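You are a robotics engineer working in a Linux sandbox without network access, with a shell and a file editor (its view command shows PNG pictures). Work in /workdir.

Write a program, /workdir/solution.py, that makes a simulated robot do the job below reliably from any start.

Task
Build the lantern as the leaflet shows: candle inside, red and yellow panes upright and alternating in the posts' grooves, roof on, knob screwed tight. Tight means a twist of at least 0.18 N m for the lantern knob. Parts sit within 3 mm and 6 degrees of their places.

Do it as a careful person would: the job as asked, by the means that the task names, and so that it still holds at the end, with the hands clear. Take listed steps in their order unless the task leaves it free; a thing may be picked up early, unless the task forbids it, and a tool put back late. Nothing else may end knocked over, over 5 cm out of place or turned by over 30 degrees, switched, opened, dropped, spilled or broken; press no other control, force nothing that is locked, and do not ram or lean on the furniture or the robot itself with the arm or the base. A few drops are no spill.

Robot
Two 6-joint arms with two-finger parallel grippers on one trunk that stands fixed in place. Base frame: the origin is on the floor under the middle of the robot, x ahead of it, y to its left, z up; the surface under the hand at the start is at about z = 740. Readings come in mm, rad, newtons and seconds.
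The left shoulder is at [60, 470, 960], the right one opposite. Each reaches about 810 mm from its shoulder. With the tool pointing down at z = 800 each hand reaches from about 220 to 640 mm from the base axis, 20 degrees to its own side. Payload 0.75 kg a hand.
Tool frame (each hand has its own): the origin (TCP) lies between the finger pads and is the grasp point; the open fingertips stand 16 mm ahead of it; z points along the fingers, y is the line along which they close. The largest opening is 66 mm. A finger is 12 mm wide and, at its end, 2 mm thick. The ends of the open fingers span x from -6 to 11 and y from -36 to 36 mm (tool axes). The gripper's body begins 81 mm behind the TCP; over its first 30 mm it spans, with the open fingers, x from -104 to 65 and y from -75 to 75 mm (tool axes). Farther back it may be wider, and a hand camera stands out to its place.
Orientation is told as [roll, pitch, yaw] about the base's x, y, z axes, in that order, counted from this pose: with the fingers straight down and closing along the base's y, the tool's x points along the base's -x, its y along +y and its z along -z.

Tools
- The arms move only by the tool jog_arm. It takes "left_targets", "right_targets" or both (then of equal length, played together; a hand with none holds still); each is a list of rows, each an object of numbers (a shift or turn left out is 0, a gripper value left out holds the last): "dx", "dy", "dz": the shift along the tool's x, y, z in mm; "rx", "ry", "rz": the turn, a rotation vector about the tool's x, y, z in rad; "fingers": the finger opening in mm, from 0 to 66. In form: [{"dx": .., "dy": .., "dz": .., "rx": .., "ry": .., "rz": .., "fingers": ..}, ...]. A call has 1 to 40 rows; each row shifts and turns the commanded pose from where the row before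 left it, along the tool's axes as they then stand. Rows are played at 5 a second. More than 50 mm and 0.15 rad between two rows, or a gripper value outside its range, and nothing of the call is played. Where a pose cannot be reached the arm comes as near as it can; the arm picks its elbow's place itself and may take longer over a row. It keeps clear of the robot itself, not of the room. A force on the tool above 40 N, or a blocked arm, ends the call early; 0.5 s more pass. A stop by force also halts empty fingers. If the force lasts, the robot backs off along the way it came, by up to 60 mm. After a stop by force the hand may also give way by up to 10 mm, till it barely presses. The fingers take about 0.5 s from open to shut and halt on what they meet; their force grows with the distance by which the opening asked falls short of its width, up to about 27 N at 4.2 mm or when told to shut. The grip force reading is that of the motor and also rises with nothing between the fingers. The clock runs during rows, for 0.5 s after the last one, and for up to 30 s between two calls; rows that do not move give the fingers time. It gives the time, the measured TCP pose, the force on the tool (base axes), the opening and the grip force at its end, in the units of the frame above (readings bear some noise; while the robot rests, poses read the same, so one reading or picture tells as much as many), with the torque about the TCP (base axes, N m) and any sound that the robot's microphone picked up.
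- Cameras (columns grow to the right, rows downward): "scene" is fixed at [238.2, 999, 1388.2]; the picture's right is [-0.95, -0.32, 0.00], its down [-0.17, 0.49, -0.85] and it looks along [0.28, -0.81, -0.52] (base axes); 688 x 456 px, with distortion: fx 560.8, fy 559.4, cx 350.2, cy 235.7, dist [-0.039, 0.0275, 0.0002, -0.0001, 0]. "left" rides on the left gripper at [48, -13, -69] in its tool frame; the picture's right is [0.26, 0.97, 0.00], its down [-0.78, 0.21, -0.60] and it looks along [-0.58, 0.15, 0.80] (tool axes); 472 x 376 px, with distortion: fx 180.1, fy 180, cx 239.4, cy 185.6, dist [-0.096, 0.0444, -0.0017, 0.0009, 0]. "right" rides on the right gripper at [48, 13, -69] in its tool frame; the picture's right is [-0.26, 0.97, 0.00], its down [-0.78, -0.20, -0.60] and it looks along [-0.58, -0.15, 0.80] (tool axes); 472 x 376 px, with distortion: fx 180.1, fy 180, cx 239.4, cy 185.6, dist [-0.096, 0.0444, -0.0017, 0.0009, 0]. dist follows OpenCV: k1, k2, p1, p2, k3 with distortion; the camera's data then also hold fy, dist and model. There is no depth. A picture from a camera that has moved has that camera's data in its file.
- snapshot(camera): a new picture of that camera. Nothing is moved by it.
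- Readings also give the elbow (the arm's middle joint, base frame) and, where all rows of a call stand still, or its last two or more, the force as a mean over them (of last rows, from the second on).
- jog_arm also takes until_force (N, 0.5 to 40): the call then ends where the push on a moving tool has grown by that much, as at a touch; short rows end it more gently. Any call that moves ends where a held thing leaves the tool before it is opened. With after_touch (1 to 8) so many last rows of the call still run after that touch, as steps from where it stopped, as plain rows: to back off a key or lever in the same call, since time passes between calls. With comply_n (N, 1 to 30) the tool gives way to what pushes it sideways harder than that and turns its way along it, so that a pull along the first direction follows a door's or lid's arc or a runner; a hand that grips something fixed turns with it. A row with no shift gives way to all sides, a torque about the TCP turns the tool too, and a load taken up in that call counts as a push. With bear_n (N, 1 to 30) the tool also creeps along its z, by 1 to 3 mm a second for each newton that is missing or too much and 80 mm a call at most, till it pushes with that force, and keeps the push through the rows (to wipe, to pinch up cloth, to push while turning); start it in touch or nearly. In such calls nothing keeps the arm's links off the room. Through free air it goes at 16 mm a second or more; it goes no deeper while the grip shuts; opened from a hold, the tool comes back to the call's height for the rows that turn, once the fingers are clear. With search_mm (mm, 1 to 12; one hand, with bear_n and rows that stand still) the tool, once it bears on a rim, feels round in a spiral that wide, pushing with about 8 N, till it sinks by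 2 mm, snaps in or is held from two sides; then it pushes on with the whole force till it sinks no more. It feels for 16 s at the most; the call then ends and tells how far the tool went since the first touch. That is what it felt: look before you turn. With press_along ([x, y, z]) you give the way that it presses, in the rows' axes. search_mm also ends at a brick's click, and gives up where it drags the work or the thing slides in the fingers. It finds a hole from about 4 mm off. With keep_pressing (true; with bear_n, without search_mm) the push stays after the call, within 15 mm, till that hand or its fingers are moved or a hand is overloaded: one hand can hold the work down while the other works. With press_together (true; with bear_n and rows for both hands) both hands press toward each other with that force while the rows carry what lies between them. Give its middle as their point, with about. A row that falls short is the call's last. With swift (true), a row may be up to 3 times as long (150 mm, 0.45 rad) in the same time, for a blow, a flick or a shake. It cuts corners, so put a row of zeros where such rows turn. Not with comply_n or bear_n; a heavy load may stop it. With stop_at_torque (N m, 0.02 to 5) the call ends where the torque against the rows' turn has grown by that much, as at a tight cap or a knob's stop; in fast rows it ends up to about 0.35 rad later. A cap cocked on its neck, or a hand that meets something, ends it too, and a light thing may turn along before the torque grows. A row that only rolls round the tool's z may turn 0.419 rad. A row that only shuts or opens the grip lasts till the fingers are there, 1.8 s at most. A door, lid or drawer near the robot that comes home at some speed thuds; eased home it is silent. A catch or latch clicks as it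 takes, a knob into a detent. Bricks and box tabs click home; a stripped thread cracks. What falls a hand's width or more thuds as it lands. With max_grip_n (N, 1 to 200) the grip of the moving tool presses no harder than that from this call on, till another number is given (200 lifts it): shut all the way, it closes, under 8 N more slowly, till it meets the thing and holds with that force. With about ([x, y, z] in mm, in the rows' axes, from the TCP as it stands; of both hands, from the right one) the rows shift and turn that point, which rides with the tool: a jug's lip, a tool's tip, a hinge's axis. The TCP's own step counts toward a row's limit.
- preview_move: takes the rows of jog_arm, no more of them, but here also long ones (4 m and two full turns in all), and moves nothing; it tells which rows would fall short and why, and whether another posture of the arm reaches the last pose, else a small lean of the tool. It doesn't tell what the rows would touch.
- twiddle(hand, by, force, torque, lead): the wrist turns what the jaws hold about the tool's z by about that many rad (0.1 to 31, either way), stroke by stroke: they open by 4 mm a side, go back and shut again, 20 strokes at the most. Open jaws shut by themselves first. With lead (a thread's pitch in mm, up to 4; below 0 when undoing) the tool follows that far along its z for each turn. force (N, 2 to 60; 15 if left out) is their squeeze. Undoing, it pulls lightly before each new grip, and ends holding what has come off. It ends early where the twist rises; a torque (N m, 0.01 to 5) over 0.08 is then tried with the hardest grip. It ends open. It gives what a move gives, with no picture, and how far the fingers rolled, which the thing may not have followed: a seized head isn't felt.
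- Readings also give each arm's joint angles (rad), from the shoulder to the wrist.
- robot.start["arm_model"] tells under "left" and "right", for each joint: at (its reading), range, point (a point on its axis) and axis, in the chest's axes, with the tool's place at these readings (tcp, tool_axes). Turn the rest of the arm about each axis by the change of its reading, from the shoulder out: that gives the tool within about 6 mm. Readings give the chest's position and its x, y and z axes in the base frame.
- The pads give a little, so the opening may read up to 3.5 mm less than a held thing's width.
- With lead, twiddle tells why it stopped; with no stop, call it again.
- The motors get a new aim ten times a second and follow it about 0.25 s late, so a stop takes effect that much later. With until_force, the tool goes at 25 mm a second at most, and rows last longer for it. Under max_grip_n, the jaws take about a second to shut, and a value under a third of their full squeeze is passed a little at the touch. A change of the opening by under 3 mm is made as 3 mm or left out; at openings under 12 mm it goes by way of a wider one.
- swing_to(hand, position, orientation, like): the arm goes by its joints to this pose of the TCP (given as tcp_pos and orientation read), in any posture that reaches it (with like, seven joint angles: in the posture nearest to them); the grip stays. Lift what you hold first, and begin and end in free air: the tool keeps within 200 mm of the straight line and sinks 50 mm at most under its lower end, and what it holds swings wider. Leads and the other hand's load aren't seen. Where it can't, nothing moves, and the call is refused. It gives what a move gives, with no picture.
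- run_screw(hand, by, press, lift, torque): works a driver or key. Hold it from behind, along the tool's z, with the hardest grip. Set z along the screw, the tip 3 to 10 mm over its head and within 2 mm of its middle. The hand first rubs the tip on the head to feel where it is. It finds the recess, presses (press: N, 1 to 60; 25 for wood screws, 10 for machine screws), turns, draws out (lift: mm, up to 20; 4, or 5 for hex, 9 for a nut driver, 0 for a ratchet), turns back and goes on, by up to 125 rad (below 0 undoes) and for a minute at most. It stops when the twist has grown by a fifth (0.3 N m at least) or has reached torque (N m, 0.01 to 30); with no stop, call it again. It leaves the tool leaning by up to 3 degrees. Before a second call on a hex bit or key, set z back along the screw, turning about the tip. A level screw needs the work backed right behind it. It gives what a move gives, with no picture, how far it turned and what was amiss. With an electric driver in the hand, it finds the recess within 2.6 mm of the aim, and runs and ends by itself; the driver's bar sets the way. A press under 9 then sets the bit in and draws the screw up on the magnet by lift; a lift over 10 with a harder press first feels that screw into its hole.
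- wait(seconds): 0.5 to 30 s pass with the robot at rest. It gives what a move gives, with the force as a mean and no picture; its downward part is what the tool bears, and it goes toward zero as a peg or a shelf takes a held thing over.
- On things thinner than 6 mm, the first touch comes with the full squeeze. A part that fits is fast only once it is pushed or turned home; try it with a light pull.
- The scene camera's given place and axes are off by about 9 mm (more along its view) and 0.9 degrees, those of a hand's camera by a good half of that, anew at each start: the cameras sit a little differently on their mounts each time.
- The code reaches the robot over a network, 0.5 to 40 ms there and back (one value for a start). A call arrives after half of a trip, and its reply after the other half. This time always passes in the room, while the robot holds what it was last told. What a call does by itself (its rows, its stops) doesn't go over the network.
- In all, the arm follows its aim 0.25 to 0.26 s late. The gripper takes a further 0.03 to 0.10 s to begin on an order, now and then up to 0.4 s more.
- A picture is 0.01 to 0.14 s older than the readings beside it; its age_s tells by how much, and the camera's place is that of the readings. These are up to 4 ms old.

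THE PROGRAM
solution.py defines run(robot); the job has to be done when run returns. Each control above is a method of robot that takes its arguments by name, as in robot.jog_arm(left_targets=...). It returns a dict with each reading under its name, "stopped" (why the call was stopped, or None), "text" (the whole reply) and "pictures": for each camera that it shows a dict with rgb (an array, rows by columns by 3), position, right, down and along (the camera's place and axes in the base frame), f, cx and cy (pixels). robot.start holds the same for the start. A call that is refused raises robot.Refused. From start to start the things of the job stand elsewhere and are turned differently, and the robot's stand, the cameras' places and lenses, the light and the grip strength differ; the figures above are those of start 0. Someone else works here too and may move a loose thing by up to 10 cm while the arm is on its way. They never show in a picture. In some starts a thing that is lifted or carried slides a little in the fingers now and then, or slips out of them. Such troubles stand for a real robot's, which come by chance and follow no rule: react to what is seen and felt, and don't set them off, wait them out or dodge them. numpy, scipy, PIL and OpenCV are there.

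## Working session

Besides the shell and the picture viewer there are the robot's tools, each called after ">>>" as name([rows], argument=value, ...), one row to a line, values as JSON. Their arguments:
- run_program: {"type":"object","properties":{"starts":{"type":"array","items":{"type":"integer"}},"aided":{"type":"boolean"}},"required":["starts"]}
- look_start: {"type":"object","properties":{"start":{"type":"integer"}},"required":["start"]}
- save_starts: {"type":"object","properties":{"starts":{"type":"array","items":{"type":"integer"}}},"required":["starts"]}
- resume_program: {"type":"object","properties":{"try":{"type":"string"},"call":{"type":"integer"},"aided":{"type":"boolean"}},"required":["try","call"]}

Start 0 reads:
time: 0.0
left_tcp_pos: [425.5, 254.2, 1013.9]
left_orientation: [0.01, 0.02, -0.004]
left_wrist_force: [0.8, -0.2, 0.2]
left_moment: [0.0, 0.0, -0.04]
left_grip_width: 65.9
left_grip_force: 0.0
left_joint angles: [0.532, 0.243, 0.0, 1.405, 0.002, 1.515, 0.529]
left_elbow: [172.0, 404.1, 1237.0]
right_tcp_pos: [347.9, -51.4, 980.5]
right_orientation: [-0.019, 0.012, 0.005]
right_wrist_force: [0.3, -1.6, -0.7]
right_moment: [0.04, -0.04, 0.03]
right_grip_width: 65.9
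right_grip_force: 0.1
right_joint angles: [0.969, 0.574, 0.0, 0.997, 0.0, 1.595, 0.962]
right_elbow: [180.9, -295.0, 1179.9]
chest position: [0.1, -0.0, 959.9]
chest axes: [[1.0, 0.0, 0.0], [0.0, 1.0, 0.0], [0.0, 0.0, 1.0]]
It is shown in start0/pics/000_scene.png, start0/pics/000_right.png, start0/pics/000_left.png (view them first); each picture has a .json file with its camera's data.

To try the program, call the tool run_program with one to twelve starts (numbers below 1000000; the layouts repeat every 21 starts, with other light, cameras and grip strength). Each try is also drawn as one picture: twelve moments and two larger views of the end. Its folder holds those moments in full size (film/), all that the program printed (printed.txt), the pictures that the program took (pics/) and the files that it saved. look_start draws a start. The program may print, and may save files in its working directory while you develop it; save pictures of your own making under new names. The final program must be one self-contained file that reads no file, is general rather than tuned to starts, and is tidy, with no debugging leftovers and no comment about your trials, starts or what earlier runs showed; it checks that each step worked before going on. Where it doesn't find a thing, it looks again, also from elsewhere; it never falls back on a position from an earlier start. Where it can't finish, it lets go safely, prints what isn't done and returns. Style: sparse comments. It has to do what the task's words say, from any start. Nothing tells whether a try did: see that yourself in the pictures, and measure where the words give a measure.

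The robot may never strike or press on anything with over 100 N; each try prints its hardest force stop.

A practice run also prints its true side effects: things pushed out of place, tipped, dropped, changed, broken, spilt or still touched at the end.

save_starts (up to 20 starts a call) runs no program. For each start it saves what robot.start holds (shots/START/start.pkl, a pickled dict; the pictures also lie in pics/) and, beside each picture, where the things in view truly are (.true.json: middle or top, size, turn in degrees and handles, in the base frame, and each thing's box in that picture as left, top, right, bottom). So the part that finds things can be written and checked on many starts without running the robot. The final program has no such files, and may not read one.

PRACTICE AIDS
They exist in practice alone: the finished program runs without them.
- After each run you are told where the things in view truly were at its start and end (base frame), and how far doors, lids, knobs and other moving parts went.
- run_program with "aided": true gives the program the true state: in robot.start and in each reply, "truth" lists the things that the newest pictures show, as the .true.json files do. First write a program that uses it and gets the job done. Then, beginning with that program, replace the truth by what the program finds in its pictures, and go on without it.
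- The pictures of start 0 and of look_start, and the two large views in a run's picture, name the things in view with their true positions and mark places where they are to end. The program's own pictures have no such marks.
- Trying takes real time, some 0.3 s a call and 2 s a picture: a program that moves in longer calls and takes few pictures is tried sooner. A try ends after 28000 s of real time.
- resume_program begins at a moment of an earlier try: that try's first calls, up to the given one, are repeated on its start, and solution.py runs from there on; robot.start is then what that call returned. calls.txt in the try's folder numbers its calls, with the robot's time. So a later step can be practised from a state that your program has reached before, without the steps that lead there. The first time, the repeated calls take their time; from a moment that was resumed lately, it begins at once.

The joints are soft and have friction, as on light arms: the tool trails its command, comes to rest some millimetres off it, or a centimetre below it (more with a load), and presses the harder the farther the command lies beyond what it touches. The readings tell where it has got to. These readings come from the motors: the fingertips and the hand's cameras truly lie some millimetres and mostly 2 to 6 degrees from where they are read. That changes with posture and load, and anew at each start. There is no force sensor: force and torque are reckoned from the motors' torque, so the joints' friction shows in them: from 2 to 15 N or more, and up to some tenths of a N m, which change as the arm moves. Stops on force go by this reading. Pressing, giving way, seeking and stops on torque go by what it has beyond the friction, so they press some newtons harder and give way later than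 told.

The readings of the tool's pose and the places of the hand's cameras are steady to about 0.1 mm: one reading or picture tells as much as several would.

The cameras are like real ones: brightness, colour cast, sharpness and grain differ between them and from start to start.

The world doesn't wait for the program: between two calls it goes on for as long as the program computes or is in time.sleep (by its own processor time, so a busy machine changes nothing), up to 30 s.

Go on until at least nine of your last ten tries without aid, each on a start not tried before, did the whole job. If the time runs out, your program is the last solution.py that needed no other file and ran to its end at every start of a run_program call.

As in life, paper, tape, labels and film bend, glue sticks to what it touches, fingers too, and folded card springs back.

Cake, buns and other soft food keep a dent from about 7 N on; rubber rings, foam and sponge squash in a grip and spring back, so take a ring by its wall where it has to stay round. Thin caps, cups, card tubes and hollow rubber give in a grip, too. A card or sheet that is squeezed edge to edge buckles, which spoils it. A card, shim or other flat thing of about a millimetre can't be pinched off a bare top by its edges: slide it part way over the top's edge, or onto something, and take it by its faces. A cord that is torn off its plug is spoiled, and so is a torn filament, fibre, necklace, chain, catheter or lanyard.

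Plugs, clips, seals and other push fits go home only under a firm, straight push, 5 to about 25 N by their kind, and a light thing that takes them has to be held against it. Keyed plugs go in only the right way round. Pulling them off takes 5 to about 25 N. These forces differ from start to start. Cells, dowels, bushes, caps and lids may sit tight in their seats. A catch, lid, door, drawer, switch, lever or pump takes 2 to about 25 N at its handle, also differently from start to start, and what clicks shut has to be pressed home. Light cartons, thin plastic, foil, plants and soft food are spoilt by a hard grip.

```bash
cd /workdir; ls -laR . | head -60; cat start0/pics/*.json; nproc; free -g; python3 -c "import numpy, scipy, cv2, PIL, sys; print(sys.version, numpy.__version__, scipy.__version__, cv2.__version__)"
```

```text
.:
total 16
drwxr-xr-x  4 agent agent 4096 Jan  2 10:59 .
drwxr-xr-x 22 root  root  4096 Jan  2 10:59 ..
drwxr-xr-x  2 agent agent 4096 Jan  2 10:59 pics
drwxr-xr-x  3 agent agent 4096 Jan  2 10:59 start0

./pics:
total 8
drwxr-xr-x 2 agent agent 4096 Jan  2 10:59 .
drwxr-xr-x 4 agent agent 4096 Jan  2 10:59 ..

./start0:
total 12
drwxr-xr-x 3 agent agent 4096 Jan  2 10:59 .
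drwxr-xr-x 4 agent agent 4096 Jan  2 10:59 ..
drwxr-xr-x 2 agent agent 4096 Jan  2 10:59 pics

./start0/pics:
total 1028
drwxr-xr-x 2 agent agent   4096 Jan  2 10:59 .
drwxr-xr-x 3 agent agent   4096 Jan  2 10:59 ..
-rw-r--r-- 1 agent agent    272 Jan  1  1970 000_left.json
-rw-r--r-- 1 agent agent 286092 Jan  1  1970 000_left.png
-rw-r--r-- 1 agent agent    276 Jan  1  1970 000_right.json
-rw-r--r-- 1 agent agent 287369 Jan  1  1970 000_right.png
-rw-r--r-- 1 agent agent    275 Jan  1  1970 000_scene.json
-rw-r--r-- 1 agent agent 451149 Jan  1  1970 000_scene.png
{"position": [378.8, 241.4, 1083.2], "right": [-0.2523, 0.9675, 0.0156], "down": [0.7892, 0.1964, 0.5819], "along": [0.56, 0.1592, -0.8131], "f": 180.1, "cx": 239.4, "cy": 185.6, "fy": 180.0, "dist": [-0.096, 0.0444, -0.0017, 0.0009, 0], "model": "radial", "age_s": 0.028}{"position": [301.2, -37.6, 1049.2], "right": [0.2506, 0.9678, -0.0224], "down": [0.7856, -0.1898, 0.5889], "along": [0.5658, -0.1653, -0.8079], "f": 180.1, "cx": 239.4, "cy": 185.6, "fy": 180.0, "dist": [-0.096, 0.0444, -0.0017, 0.0009, 0], "model": "radial", "age_s": 0.022}{"position": [238.2, 999.0, 1388.2], "right": [-0.9462, -0.3234, 0.0], "down": [-0.1678, 0.4911, -0.8548], "along": [0.2765, -0.8089, -0.5189], "f": 560.8, "cx": 350.2, "cy": 235.7, "fy": 559.4, "dist": [-0.039, 0.0275, 0.0002, -0.0001, 0], "model": "radial", "age_s": 0.028}2
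               total        used        free      shared  buff/cache   available
Mem:               3           0           3           0           0           3
Swap:              0           0           0
3.13.15 (main, Aug  5 2026, 12:25:43) [GCC 15.3.0] 2.3.5 1.16.1 4.12.0
```

View /workdir/start0/pics/000_scene.png

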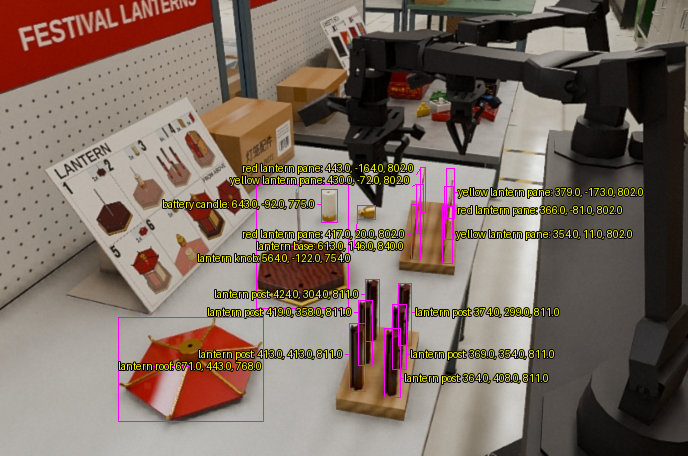

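View /workdir/start0/pics/000_right.png

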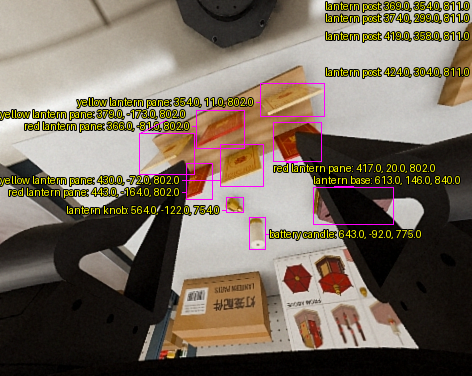

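View /workdir/start0/pics/000_left.png

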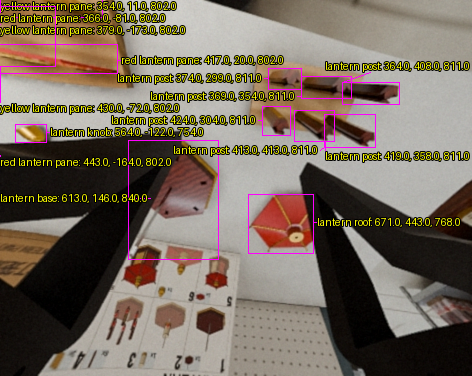

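>>> save_starts(starts=[0,1,2,3,4,5,6,7,8,9,10,11,12,13,14,15,16,17,18,19])

```text
shots/0: start.pkl, pics/000_scene.true.json, pics/000_right.true.json, pics/000_left.true.json
shots/1: start.pkl, pics/000_scene.true.json, pics/000_right.true.json, pics/000_left.true.json
shots/2: start.pkl, pics/000_scene.true.json, pics/000_right.true.json, pics/000_left.true.json
shots/3: start.pkl, pics/000_scene.true.json, pics/000_right.true.json, pics/000_left.true.json
shots/4: start.pkl, pics/000_scene.true.json, pics/000_right.true.json, pics/000_left.true.json
shots/5: start.pkl, pics/000_scene.true.json, pics/000_right.true.json, pics/000_left.true.json
shots/6: start.pkl, pics/000_scene.true.json, pics/000_right.true.json, pics/000_left.true.json
shots/7: start.pkl, pics/000_scene.true.json, pics/000_right.true.json, pics/000_left.true.json
shots/8: start.pkl, pics/000_scene.true.json, pics/000_right.true.json, pics/000_left.true.json
shots/9: start.pkl, pics/000_scene.true.json, pics/000_right.true.json, pics/000_left.true.json
shots/10: start.pkl, pics/000_scene.true.json, pics/000_right.true.json, pics/000_left.true.json
shots/11: start.pkl, pics/000_scene.true.json, pics/000_right.true.json, pics/000_left.true.json
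shots/12: start.pkl, pics/000_scene.true.json, pics/000_right.true.json, pics/000_left.true.json
shots/13: start.pkl, pics/000_scene.true.json, pics/000_right.true.json, pics/000_left.true.json
shots/14: start.pkl, pics/000_scene.true.json, pics/000_right.true.json, pics/000_left.true.json
shots/15: start.pkl, pics/000_scene.true.json, pics/000_right.true.json, pics/000_left.true.json
shots/16: start.pkl, pics/000_scene.true.json, pics/000_right.true.json, pics/000_left.true.json
shots/17: start.pkl, pics/000_scene.true.json, pics/000_right.true.json, pics/000_left.true.json
shots/18: start.pkl, pics/000_scene.true.json, pics/000_right.true.json, pics/000_left.true.json
shots/19: start.pkl, pics/000_scene.true.json, pics/000_right.true.json, pics/000_left.true.json
```

>>> look_start(start=1)

```text
time: 0.0
left_tcp_pos: [347.4, 233.5, 1081.8]
left_orientation: [0.014, 0.016, 0.0]
left_wrist_force: [-0.3, -0.7, 0.0]
left_moment: [0.06, 0.05, -0.03]
left_grip_width: 66.0
left_grip_force: 0.0
left_joint angles: [0.688, 0.059, 0.0, 1.426, 0.0, 1.677, 0.686]
left_elbow: [120.0, 420.9, 1256.0]
right_tcp_pos: [275.0, -86.6, 1083.3]
right_orientation: [-0.016, 0.012, 0.009]
right_wrist_force: [-0.2, 0.2, 0.9]
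right_moment: [0.02, -0.01, 0.01]
right_grip_width: 66.0
right_grip_force: 0.1
right_joint angles: [1.058, 0.312, 0.0, 1.072, 0.003, 1.778, 1.051]
right_elbow: [133.0, -339.9, 1227.1]
chest position: [-0.1, 0.1, 960.0]
chest axes: [[1.0, 0.0, 0.0], [0.0, 1.0, 0.0], [0.0, 0.0, 1.0]]
pictures: runs/002_start1/pics/000_scene.png, runs/002_start1/pics/000_right.png, runs/002_start1/pics/000_left.png
```

```bash
cd /workdir; ls -R shots/0; cat shots/0/pics/000_scene.true.json; python3 -c "
import pickle,pprint
d=pickle.load(open('shots/0/start.pkl','rb'))
for k,v in d.items():
    if k=='pictures':
        for c,p in v.items(): print(c,{a:(b if a!='rgb' else b.shape) for a,b in p.items()})
    else: print(k, v)
"
```

```text
shots/0:
pics
start.pkl

shots/0/pics:
000_left.json
000_left.png
000_left.true.json
000_right.json
000_right.png
000_right.true.json
000_scene.json
000_scene.png
000_scene.true.json
{"time_s": 0.0, "things": [{"name": "lantern base", "centre": [613.0, 146.0, 840.0], "size": [200.0, 173.0, 200.0], "yaw": -8.0, "tilt": 0, "foot_top_z": [740.0, 940.0], "box": [256, 184, 348, 308]}, {"name": "battery candle", "centre": [643.0, -92.0, 775.0], "size": [34.0, 34.0, 70.0], "yaw": 0.0, "tilt": 0, "foot_top_z": [740.0, 810.0], "box": [321, 189, 337, 222]}, {"name": "lantern post", "centre": [364.0, 408.0, 811.0], "size": [18.0, 21.0, 126.0], "yaw": -175.0, "tilt": 0, "foot_top_z": [748.0, 874.0], "box": [384, 328, 400, 397]}, {"name": "lantern post", "centre": [369.0, 354.0, 811.0], "size": [18.0, 21.0, 126.0], "yaw": -175.0, "tilt": 0, "foot_top_z": [748.0, 874.0], "box": [392, 304, 406, 369]}, {"name": "lantern post", "centre": [374.0, 299.0, 811.0], "size": [18.0, 21.0, 126.0], "yaw": -175.0, "tilt": 0, "foot_top_z": [748.0, 874.0], "box": [398, 283, 411, 345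]}, {"name": "lantern post", "centre": [413.0, 413.0, 811.0], "size": [18.0, 21.0, 126.0], "yaw": -175.0, "tilt": 0, "foot_top_z": [748.0, 874.0], "box": [349, 323, 365, 391]}, {"name": "lantern post", "centre": [419.0, 358.0, 811.0], "size": [18.0, 21.0, 126.0], "yaw": -175.0, "tilt": 0, "foot_top_z": [748.0, 874.0], "box": [358, 300, 372, 365]}, {"name": "lantern post", "centre": [424.0, 304.0, 811.0], "size": [18.0, 21.0, 126.0], "yaw": -175.0, "tilt": 0, "foot_top_z": [748.0, 874.0], "box": [365, 279, 379, 341]}, {"name": "yellow lantern pane", "centre": [354.0, 11.0, 802.0], "size": [62.0, 3.0, 108.0], "yaw": -82.0, "tilt": 3, "foot_top_z": [748.0, 856.0], "box": [442, 206, 452, 263]}, {"name": "red lantern pane", "centre": [366.0, -81.0, 802.0], "size": [62.0, 3.0, 108.0], "yaw": -82.0, "tilt": 3, "foot_top_z": [748.0, 856.0], "box": [444, 186, 453, 239]}, {"name": "yellow lantern pane", "centre": [379.0, -173.0, 802.0], "size": [62.0, 3.0, 108.0], "yaw": -82.0, "tilt": 3, "foot_top_z": [748.0, 856.0], "box": [446, 168, 454, 218]}, {"name": "red lantern pane", "centre": [417.0, 20.0, 802.0], "size": [62.0, 3.0, 108.0], "yaw": -82.0, "tilt": 3, "foot_top_z": [748.0, 856.0], "box": [411, 204, 420, 259]}, {"name": "yellow lantern pane", "centre": [430.0, -72.0, 802.0], "size": [62.0, 3.0, 108.0], "yaw": -82.0, "tilt": 3, "foot_top_z": [748.0, 856.0], "box": [416, 184, 423, 233]}, {"name": "red lantern pane", "centre": [443.0, -164.0, 802.0], "size": [62.0, 3.0, 108.0], "yaw": -82.0, "tilt": 3, "foot_top_z": [748.0, 856.0], "box": [420, 167, 425, 212]}, {"name": "lantern roof", "centre": [671.0, 443.0, 768.0], "size": [224.0, 196.0, 56.0], "yaw": -77.0, "tilt": 0, "foot_top_z": [740.0, 796.0], "box": [118, 317, 263, 421]}, {"name": "lantern knob", "centre": [564.0, -122.0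, 754.0], "size": [29.0, 29.0, 40.0], "yaw": 33.0, "tilt": 90, "foot_top_z": [740.0, 769.0], "box": [357, 205, 375, 219]}]}stopped None
text time: 0.0
left_tcp_pos: [425.5, 254.2, 1013.9]
left_orientation: [0.01, 0.02, -0.004]
left_wrist_force: [0.8, -0.2, 0.2]
left_moment: [0.0, 0.0, -0.04]
left_grip_width: 65.9
left_grip_force: 0.0
left_joint angles: [0.532, 0.243, 0.0, 1.405, 0.002, 1.515, 0.529]
left_elbow: [172.0, 404.1, 1237.0]
right_tcp_pos: [347.9, -51.4, 980.5]
right_orientation: [-0.019, 0.012, 0.005]
right_wrist_force: [0.3, -1.6, -0.7]
right_moment: [0.04, -0.04, 0.03]
right_grip_width: 65.9
right_grip_force: 0.1
right_joint angles: [0.969, 0.574, 0.0, 0.997, 0.0, 1.595, 0.962]
right_elbow: [180.9, -295.0, 1179.9]
chest position: [0.1, -0.0, 959.9]
chest axes: [[1.0, 0.0, 0.0], [0.0, 1.0, 0.0], [0.0, 0.0, 1.0]]
time 0.0
left_tcp_pos [425.5, 254.2, 1013.9]
left_orientation [0.01, 0.02, -0.004]
left_wrist_force [0.8, -0.2, 0.2]
left_moment [0.0, 0.0, -0.04]
left_grip_width 65.9
left_grip_force 0.0
left_joint angles [0.532, 0.243, 0.0, 1.405, 0.002, 1.515, 0.529]
left_elbow [172.0, 404.1, 1237.0]
right_tcp_pos [347.9, -51.4, 980.5]
right_orientation [-0.019, 0.012, 0.005]
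right_wrist_force [0.3, -1.6, -0.7]
right_moment [0.04, -0.04, 0.03]
right_grip_width 65.9
right_grip_force 0.1
right_joint angles [0.969, 0.574, 0.0, 0.997, 0.0, 1.595, 0.962]
right_elbow [180.9, -295.0, 1179.9]
chest position [0.1, -0.0, 959.9]
chest axes [[1.0, 0.0, 0.0], [0.0, 1.0, 0.0], [0.0, 0.0, 1.0]]
scene {'position': array([ 238.2,  999. , 1388.2]), 'right': array([-0.9462, -0.3234,  0.    ]), 'down': array([-0.1678,  0.4911, -0.8548]), 'along': array([ 0.2765, -0.8089, -0.5189]), 'f': 560.8, 'cx': 350.2, 'cy': 235.7, 'fy': 559.4, 'dist': array([-0.039 ,  0.0275,  0.0002, -0.0001,  0.    ]), 'model': 'radial', 'age_s': 0.028, 'rgb': (456, 688, 3)}
right {'position': array([ 301.2,  -37.6, 1049.2]), 'right': array([ 0.2506,  0.9678, -0.0224]), 'down': array([ 0.7856, -0.1898,  0.5889]), 'along': array([ 0.5658, -0.1653, -0.8079]), 'f': 180.1, 'cx': 239.4, 'cy': 185.6, 'fy': 180.0, 'dist': array([-0.096 ,  0.0444, -0.0017,  0.0009,  0.    ]), 'model': 'radial', 'age_s': 0.022, 'rgb': (376, 472, 3)}
left {'position': array([ 378.8,  241.4, 1083.2]), 'right': array([-0.2523,  0.9675,  0.0156]), 'down': array([0.7892, 0.1964, 0.5819]), 'along': array([ 0.56  ,  0.1592, -0.8131]), 'f': 180.1, 'cx': 239.4, 'cy': 185.6, 'fy': 180.0, 'dist': array([-0.096 ,  0.0444, -0.0017,  0.0009,  0.    ]), 'model': 'radial', 'age_s': 0.028, 'rgb': (376, 472, 3)}
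arm_model {'left': {'at': [0.53302, 0.24278, 0.0, 1.40569, 0.00157, 1.51547, 0.52866], 'range': [[-3.05433, 3.05433], [-1.81514, 1.22173], [0.0, 0.0], [0.03491, 3.10669], [-3.05433, 3.05433], [-1.8326, 2.19911], [-3.05433, 3.05433]], 'point': [[60.0, 470.0, -48.0], [60.0, 470.0, 0.0], [60.0, 470.0, 0.0], [171.9, 404.0, 276.9], [343.6, 302.6, 261.4], [429.5, 252.0, 253.6], [427.4, 253.0, 148.9]], 'axis': [[0.0, 0.0, -1.0], [0.5082, 0.8613, 0.0], [0.0, 0.0, 0.0], [0.5082, 0.8613, 0.0], [-0.8587, 0.5066, 0.0776], [0.508, 0.8613, -0.0016], [0.0201, -0.01, 0.9997]], 'slides': [False, False, False, False, False, False, False], 'tcp': [425.6, 254.0, 53.9], 'tool_axes': [[-0.9998, 0.0033, 0.0193], [0.0035, 0.9999, 0.0099], [-0.0193, 0.01, -0.9998]]}, 'right': {'at': [0.96848, 0.57352, 0.0, 0.99588, -0.00017, 1.59593, 0.96203], 'range': [[-3.05433, 3.05433], [-1.81514, 1.22173], [0.0, 0.0], [0.03491, 3.10669], [-3.05433, 3.05433], [-1.8326, 2.19911], [-3.05433, 3.05433]], 'point': [[60.0, -470.0, -48.1], [60.0, -470.0, 0.0], [60.0, -470.0, 0.0], [180.6, -294.7, 219.7], [293.9, -129.8, 220.0], [350.5, -47.4, 220.1], [349.1, -49.5, 115.4]], 'axis': [[0.0, 0.0, 1.0], [-0.824, 0.5665, 0.0], [0.0, 0.0, 0.0], [-0.824, 0.5665, 0.0], [0.5665, 0.824, 0.0014], [-0.824, 0.5665, -0.0003], [-0.0132, -0.0197, -0.9997]], 'slides': [False, False, False, False, False, False, False], 'tcp': [347.9, -51.4, 20.4], 'tool_axes': [[-0.9999, -0.0055, 0.0126], [-0.0057, 0.9998, -0.0196], [-0.0124, -0.0197, -0.9997]]}}
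```

View /workdir/runs/002_start1/pics/000_scene.png

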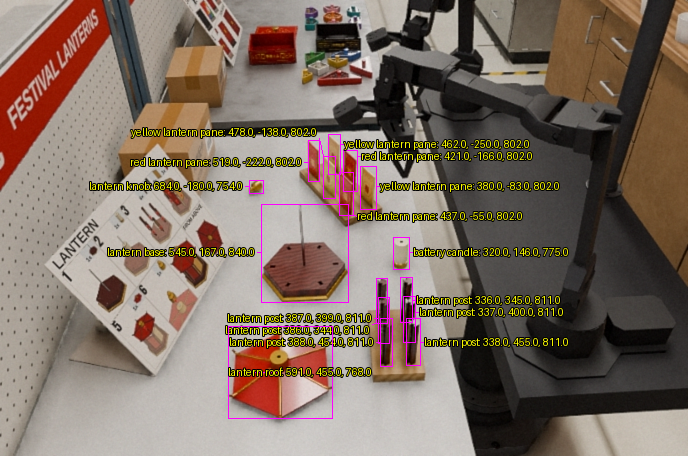

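```bash
cd /workdir; mkdir -p tmp; python3 -c "
import cv2,numpy as np,json
ims=[cv2.imread(f'shots/{i}/pics/000_scene.png') for i in range(20)]
print([i.shape for i in ims])
for k in range(0,20,6):
    L=ims[k:k+6]
    while len(L)<6: L.append(ims[0]*0)
    L=[cv2.resize(a,(688,456)) for a in L]
    cv2.imwrite(f'tmp/sc{k}.png',np.vstack([np.hstack(L[j:j+2]) for j in (0,2,4)]))
for i in range(20):
    t=json.load(open(f'shots/{i}/pics/000_scene.true.json'))['things']
    c=json.load(open(f'shots/{i}/pics/000_scene.json'))
    print(i,c['position'],c['along'],c['f'])
    s=''
    for n in ['lantern base','battery candle','lantern roof','lantern knob']:
        for a in t:
            if a['name']==n: s+=f\" {n[8:]} {a['centre']} {a['yaw']} {a['size']}\"
    print(s)
    P=[a for a in t if 'post' in a['name']]; Q=[a for a in t if 'pane' in a['name']]
    print('   posts',len(P),np.mean([a['centre'] for a in P],0).round(),set(a['yaw'] for a in P),P[0]['size'],' panes',len(Q),np.mean([a['centre'] for a in Q],0).round(),set(a['yaw'] for a in Q),Q[0]['size'],''.join(a['name'][0] for a in Q),[a['tilt'] for a in Q])
"
```

```text
[(456, 688, 3), (456, 688, 3), (456, 688, 3), (456, 688, 3), (456, 688, 3), (456, 688, 3), (456, 688, 3), (456, 688, 3), (456, 688, 3), (456, 688, 3), (456, 688, 3), (456, 688, 3), (456, 688, 3), (456, 688, 3), (456, 688, 3), (456, 688, 3), (456, 688, 3), (456, 688, 3), (456, 688, 3), (456, 688, 3)]
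0 [238.2, 999.0, 1388.2] [0.2765, -0.8089, -0.5189] 560.8
 base [613.0, 146.0, 840.0] -8.0 [200.0, 173.0, 200.0] candle [643.0, -92.0, 775.0] 0.0 [34.0, 34.0, 70.0] roof [671.0, 443.0, 768.0] -77.0 [224.0, 196.0, 56.0] knob [564.0, -122.0, 754.0] 33.0 [29.0, 29.0, 40.0]
   posts 6 [394. 356. 811.] {-175.0} [18.0, 21.0, 126.0]  panes 6 [398. -76. 802.] {-82.0} [62.0, 3.0, 108.0] yryryr [3, 3, 3, 3, 3, 3]
1 [494.0, 1201.5, 1672.9] [-0.0529, -0.7746, -0.6303] 600.5
 base [545.0, 167.0, 840.0] -120.0 [200.0, 173.0, 200.0] candle [320.0, 146.0, 775.0] -98.0 [34.0, 34.0, 70.0] roof [591.0, 455.0, 768.0] 92.0 [224.0, 196.0, 56.0] knob [684.0, -180.0, 754.0] 49.0 [29.0, 29.0, 40.0]
   posts 6 [362. 400. 811.] {179.0} [18.0, 21.0, 126.0]  panes 6 [ 450. -152.  802.] {-64.0} [62.0, 3.0, 108.0] yryryr [3, 3, 3, 3, 3, 3]
2 [178.7, 1309.6, 2017.9] [0.1523, -0.7462, -0.648] 600.5
 base [382.0, 6.0, 840.0] 177.0 [200.0, 173.0, 200.0] candle [587.0, -21.0, 775.0] -146.0 [34.0, 34.0, 70.0] roof [587.0, 280.0, 768.0] 64.0 [224.0, 196.0, 56.0] knob [597.0, -110.0, 754.0] 103.0 [29.0, 29.0, 40.0]
   posts 6 [332. 300. 811.] {174.0} [18.0, 21.0, 126.0]  panes 6 [ 494. -334.  802.] {-69.0} [62.0, 3.0, 108.0] yryryr [3, 3, 3, 3, 3, 3]
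3 [-276.3, -1102.9, 1873.8] [0.3922, 0.6996, -0.5973] 600.5
 base [589.0, 158.0, 840.0] -22.0 [200.0, 173.0, 200.0] candle [677.0, -71.0, 775.0] -94.0 [34.0, 34.0, 70.0] roof [603.0, 462.0, 768.0] 84.0 [224.0, 196.0, 56.0] knob [527.0, -315.0, 754.0] 34.0 [29.0, 29.0, 40.0]
   posts 6 [407. 403. 811.] {178.0} [18.0, 21.0, 126.0]  panes 6 [ 411. -110.  802.] {-89.0} [62.0, 3.0, 108.0] yryryr [3, 3, 3, 3, 3, 3]
4 [332.5, -450.1, 1686.2] [0.1137, 0.5089, -0.8533] 436.9
 base [488.0, 102.0, 840.0] -81.0 [200.0, 173.0, 200.0] candle [640.0, -6.0, 775.0] -72.0 [34.0, 34.0, 70.0] roof [606.0, 352.0, 768.0] 172.0 [224.0, 196.0, 56.0] knob [418.0, -294.0, 754.0] 179.0 [29.0, 29.0, 40.0]
   posts 6 [398. 356. 811.] {174.0} [18.0, 21.0, 126.0]  panes 6 [ 519. -196.  802.] {-90.0} [62.0, 3.0, 108.0] yryryr [3, 3, 3, 3, 3, 3]
5 [88.6, 472.3, 1688.8] [0.4572, -0.4059, -0.7914] 517.8
 base [446.0, 83.0, 840.0] -160.0 [200.0, 173.0, 200.0] candle [681.0, 83.0, 775.0] -178.0 [34.0, 34.0, 70.0] roof [639.0, 379.0, 768.0] 89.0 [224.0, 196.0, 56.0] knob [416.0, -78.0, 754.0] -40.0 [29.0, 29.0, 40.0]
   posts 6 [428. 304. 811.] {-178.0} [18.0, 21.0, 126.0]  panes 6 [ 600. -293.  802.] {-102.0} [62.0, 3.0, 108.0] yryryr [3, 3, 3, 3, 3, 3]
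6 [-66.4, 1149.2, 1639.2] [0.4394, -0.7009, -0.5618] 600.5
 base [617.0, 137.0, 840.0] -11.0 [200.0, 173.0, 200.0] candle [437.0, 94.0, 775.0] 18.0 [34.0, 34.0, 70.0] roof [715.0, 462.0, 768.0] 167.0 [224.0, 196.0, 56.0] knob [432.0, 18.0, 754.0] -30.0 [29.0, 29.0, 40.0]
   posts 6 [431. 397. 811.] {-176.0} [18.0, 21.0, 126.0]  panes 6 [ 460. -211.  802.] {-82.0} [62.0, 3.0, 108.0] yryryr [3, 3, 3, 3, 3, 3]
7 [329.6, 745.7, 1468.2] [0.1267, -0.7332, -0.6681] 487.8
 base [632.0, -113.0, 840.0] 81.0 [200.0, 173.0, 200.0] candle [342.0, -133.0, 775.0] 167.0 [34.0, 34.0, 70.0] roof [606.0, 158.0, 768.0] -103.0 [224.0, 196.0, 56.0] knob [595.0, -351.0, 754.0] 68.0 [29.0, 29.0, 40.0]
   posts 6 [380. 337. 811.] {176.0} [18.0, 21.0, 126.0]  panes 6 [ 433. -144.  802.] {-92.0} [62.0, 3.0, 108.0] yryryr [3, 3, 3, 3, 3, 3]
8 [255.4, 631.3, 1704.6] [0.2757, -0.5329, -0.8] 536.6
 base [614.0, 88.0, 840.0] 76.0 [200.0, 173.0, 200.0] candle [466.0, 112.0, 775.0] 41.0 [34.0, 34.0, 70.0] roof [622.0, 402.0, 768.0] 5.0 [224.0, 196.0, 56.0] knob [417.0, -14.0, 754.0] -67.0 [29.0, 29.0, 40.0]
   posts 6 [417. 283. 811.] {-180.0} [18.0, 21.0, 126.0]  panes 6 [ 528. -227.  802.] {-73.0} [62.0, 3.0, 108.0] yryryr [3, 3, 3, 3, 3, 3]
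9 [302.9, 680.2, 1472.3] [0.3353, -0.7042, -0.6258] 552.3
 base [578.0, -15.0, 840.0] -110.0 [200.0, 173.0, 200.0] candle [721.0, -214.0, 775.0] -169.0 [34.0, 34.0, 70.0] roof [714.0, 258.0, 768.0] -83.0 [224.0, 196.0, 56.0] knob [646.0, -256.0, 754.0] -55.0 [29.0, 29.0, 40.0]
   posts 6 [525. 228. 811.] {180.0} [18.0, 21.0, 126.0]  panes 6 [ 525. -323.  802.] {-94.0} [62.0, 3.0, 108.0] yryryr [3, 3, 3, 3, 3, 3]
10 [123.7, -426.6, 1624.7] [0.3269, 0.5491, -0.7692] 491.3
 base [557.0, 245.0, 840.0] -25.0 [200.0, 173.0, 200.0] candle [630.0, -112.0, 775.0] -23.0 [34.0, 34.0, 70.0] roof [570.0, 497.0, 768.0] -173.0 [224.0, 196.0, 56.0] knob [482.0, 46.0, 754.0] -175.0 [29.0, 29.0, 40.0]
   posts 6 [364. 492. 811.] {177.0} [18.0, 21.0, 126.0]  panes 6 [ 428. -140.  802.] {-88.0} [62.0, 3.0, 108.0] yryryr [3, 3, 3, 3, 3, 3]
11 [235.6, -760.1, 1739.0] [0.2007, 0.6692, -0.7155] 600.5
 base [527.0, 123.0, 840.0] 177.0 [200.0, 173.0, 200.0] candle [382.0, -131.0, 775.0] -89.0 [34.0, 34.0, 70.0] roof [608.0, 379.0, 768.0] -93.0 [224.0, 196.0, 56.0] knob [707.0, -224.0, 754.0] 29.0 [29.0, 29.0, 40.0]
   posts 6 [423. 347. 811.] {178.0} [18.0, 21.0, 126.0]  panes 6 [ 509. -194.  802.] {-104.0} [62.0, 3.0, 108.0] yryryr [3, 3, 3, 3, 3, 3]
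12 [8.9, -628.6, 1908.9] [0.3073, 0.5549, -0.773] 600.5
 base [635.0, 112.0, 840.0] -86.0 [200.0, 173.0, 200.0] candle [690.0, -76.0, 775.0] 12.0 [34.0, 34.0, 70.0] roof [677.0, 486.0, 768.0] -17.0 [224.0, 196.0, 56.0] knob [600.0, -83.0, 754.0] -108.0 [29.0, 29.0, 40.0]
   posts 6 [451. 407. 811.] {-163.0} [18.0, 21.0, 126.0]  panes 6 [ 465. -182.  802.] {-85.0} [62.0, 3.0, 108.0] yryryr [3, 3, 3, 3, 3, 3]
13 [136.3, 651.6, 1467.4] [0.3647, -0.6694, -0.6472] 546.1
 base [524.0, 31.0, 840.0] 178.0 [200.0, 173.0, 200.0] candle [648.0, -121.0, 775.0] 68.0 [34.0, 34.0, 70.0] roof [606.0, 289.0, 768.0] 180.0 [224.0, 196.0, 56.0] knob [625.0, -295.0, 754.0] -94.0 [29.0, 29.0, 40.0]
   posts 6 [391. 257. 811.] {-165.0} [18.0, 21.0, 126.0]  panes 6 [ 436. -249.  802.] {-64.0} [62.0, 3.0, 108.0] yryryr [3, 3, 3, 3, 3, 3]
14 [114.3, 961.0, 1996.7] [0.2541, -0.507, -0.8236] 600.5
 base [633.0, 238.0, 840.0] -119.0 [200.0, 173.0, 200.0] candle [435.0, 282.0, 775.0] -15.0 [34.0, 34.0, 70.0] roof [640.0, 579.0, 768.0] 90.0 [224.0, 196.0, 56.0] knob [607.0, -119.0, 754.0] 20.0 [29.0, 29.0, 40.0]
   posts 6 [418. 408. 811.] {-177.0} [18.0, 21.0, 126.0]  panes 6 [409. -66. 802.] {-93.0} [62.0, 3.0, 108.0] yryryr [3, 3, 3, 3, 3, 3]
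15 [-275.1, -535.2, 1596.6] [0.6368, 0.4616, -0.6176] 465.9
 base [526.0, 251.0, 840.0] 168.0 [200.0, 173.0, 200.0] candle [633.0, 12.0, 775.0] 110.0 [34.0, 34.0, 70.0] roof [579.0, 497.0, 768.0] 85.0 [224.0, 196.0, 56.0] knob [384.0, -241.0, 754.0] -83.0 [29.0, 29.0, 40.0]
   posts 6 [390. 478. 811.] {173.0} [18.0, 21.0, 126.0]  panes 6 [477. -52. 802.] {-71.0} [62.0, 3.0, 108.0] yryryr [3, 3, 3, 3, 3, 3]
16 [616.2, 832.7, 1640.0] [-0.1383, -0.6274, -0.7663] 456.1
 base [604.0, 153.0, 840.0] 168.0 [200.0, 173.0, 200.0] candle [402.0, 84.0, 775.0] -174.0 [34.0, 34.0, 70.0] roof [656.0, 406.0, 768.0] 179.0 [224.0, 196.0, 56.0] knob [404.0, -125.0, 754.0] -131.0 [29.0, 29.0, 40.0]
   posts 6 [438. 450. 811.] {166.0} [18.0, 21.0, 126.0]  panes 6 [ 541. -181.  802.] {-110.0} [62.0, 3.0, 108.0] yryryr [3, 3, 3, 3, 3, 3]
17 [-61.7, 941.2, 1867.7] [0.3937, -0.5384, -0.7451] 600.5
 base [515.0, 185.0, 840.0] 69.0 [200.0, 173.0, 200.0] candle [520.0, -334.0, 775.0] -91.0 [34.0, 34.0, 70.0] roof [622.0, 470.0, 768.0] -100.0 [224.0, 196.0, 56.0] knob [562.0, -105.0, 754.0] 87.0 [29.0, 29.0, 40.0]
   posts 6 [406. 430. 811.] {174.0} [18.0, 21.0, 126.0]  panes 6 [438. -98. 802.] {-89.0} [62.0, 3.0, 108.0] yryryr [3, 3, 3, 3, 3, 3]
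18 [-564.7, -807.4, 1644.6] [0.7075, 0.5087, -0.4905] 600.5
 base [411.0, 180.0, 840.0] 177.0 [200.0, 173.0, 200.0] candle [640.0, -64.0, 775.0] 122.0 [34.0, 34.0, 70.0] roof [588.0, 435.0, 768.0] 100.0 [224.0, 196.0, 56.0] knob [647.0, 264.0, 754.0] -25.0 [29.0, 29.0, 40.0]
   posts 6 [323. 456. 811.] {177.0} [18.0, 21.0, 126.0]  panes 6 [ 456. -122.  802.] {-92.0} [62.0, 3.0, 108.0] yryryr [3, 3, 3, 3, 3, 3]
19 [123.9, 634.6, 1725.4] [0.3495, -0.4506, -0.8215] 579.0
 base [465.0, 169.0, 840.0] 93.0 [200.0, 173.0, 200.0] candle [532.0, -49.0, 775.0] -12.0 [34.0, 34.0, 70.0] roof [633.0, 482.0, 768.0] -87.0 [224.0, 196.0, 56.0] knob [591.0, -252.0, 754.0] 122.0 [29.0, 29.0, 40.0]
   posts 6 [416. 390. 811.] {159.0} [18.0, 21.0, 126.0]  panes 6 [ 428. -104.  802.] {-86.0} [62.0, 3.0, 108.0] yryryr [3, 3, 3, 3, 3, 3]
```

View /workdir/tmp/sc0.png

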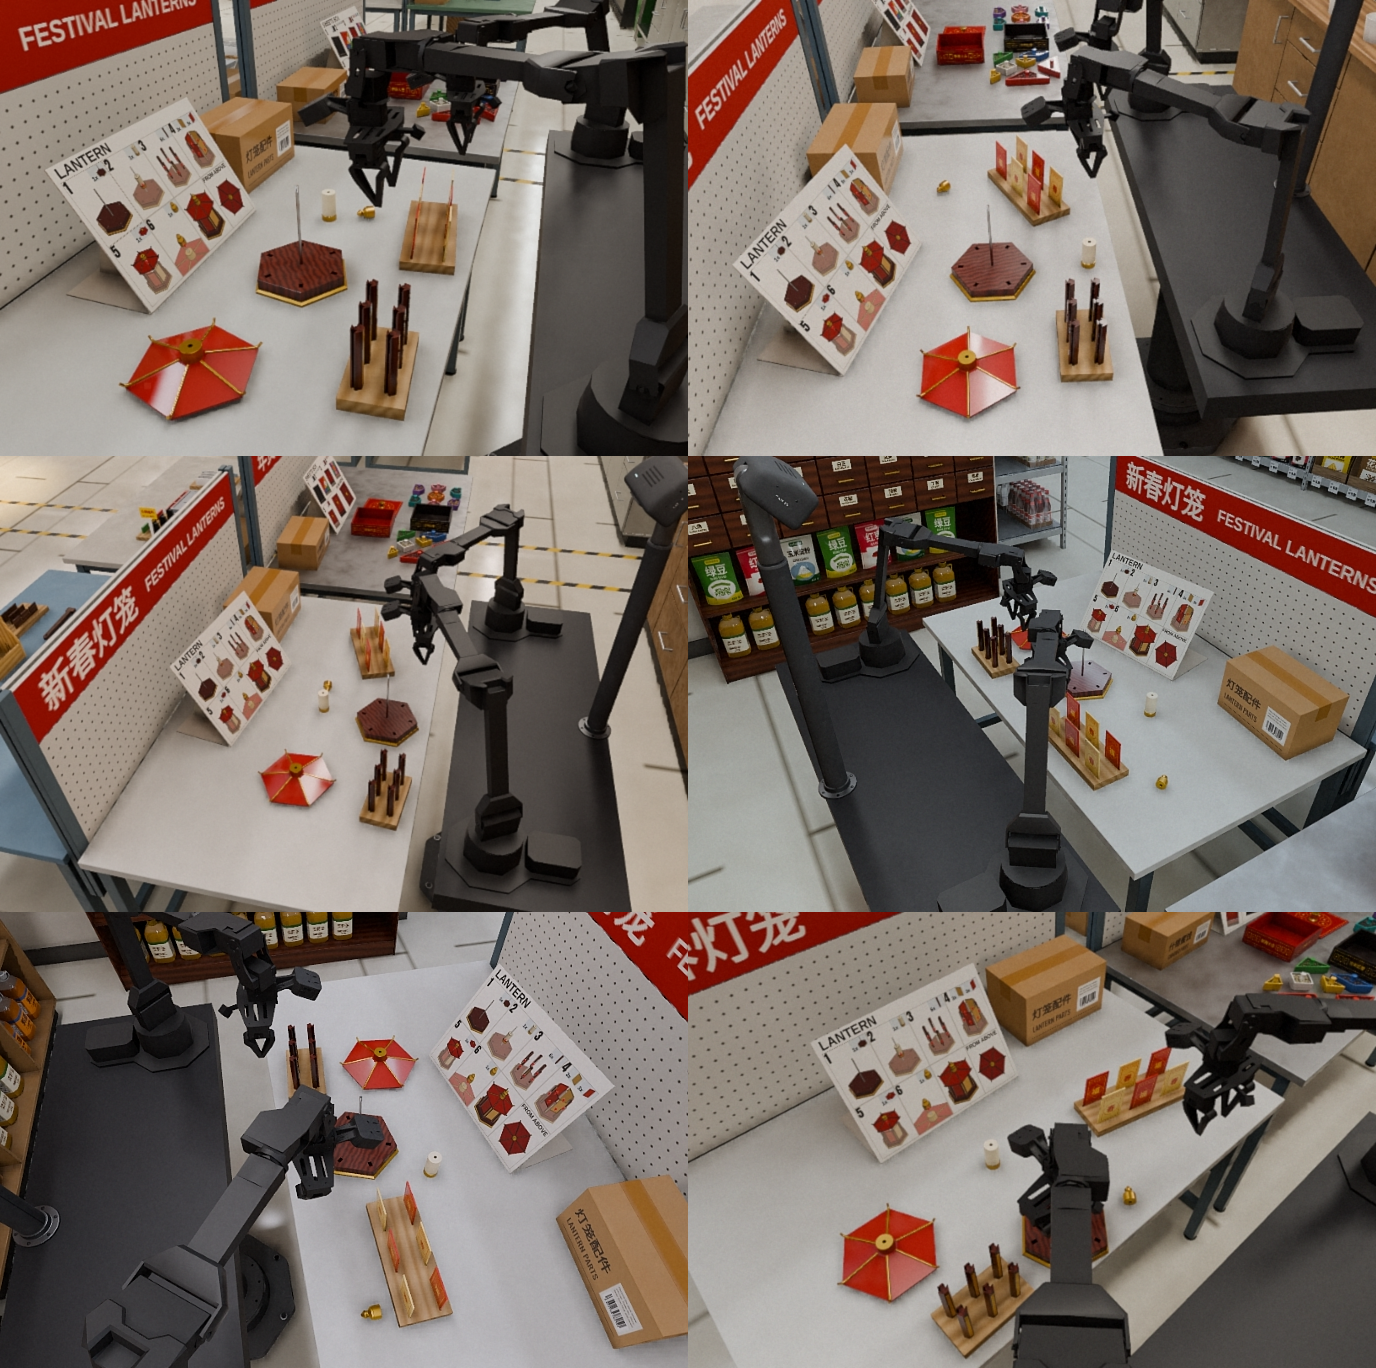

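```bash
cd /workdir; python3 -c "
import cv2,numpy as np
a=cv2.imread('shots/0/pics/000_scene.png')
cv2.imwrite('tmp/a.png',cv2.resize(a[90:430,30:480],None,fx=3.5,fy=3.5,interpolation=cv2.INTER_CUBIC))
"
```

```text
(no output)
```

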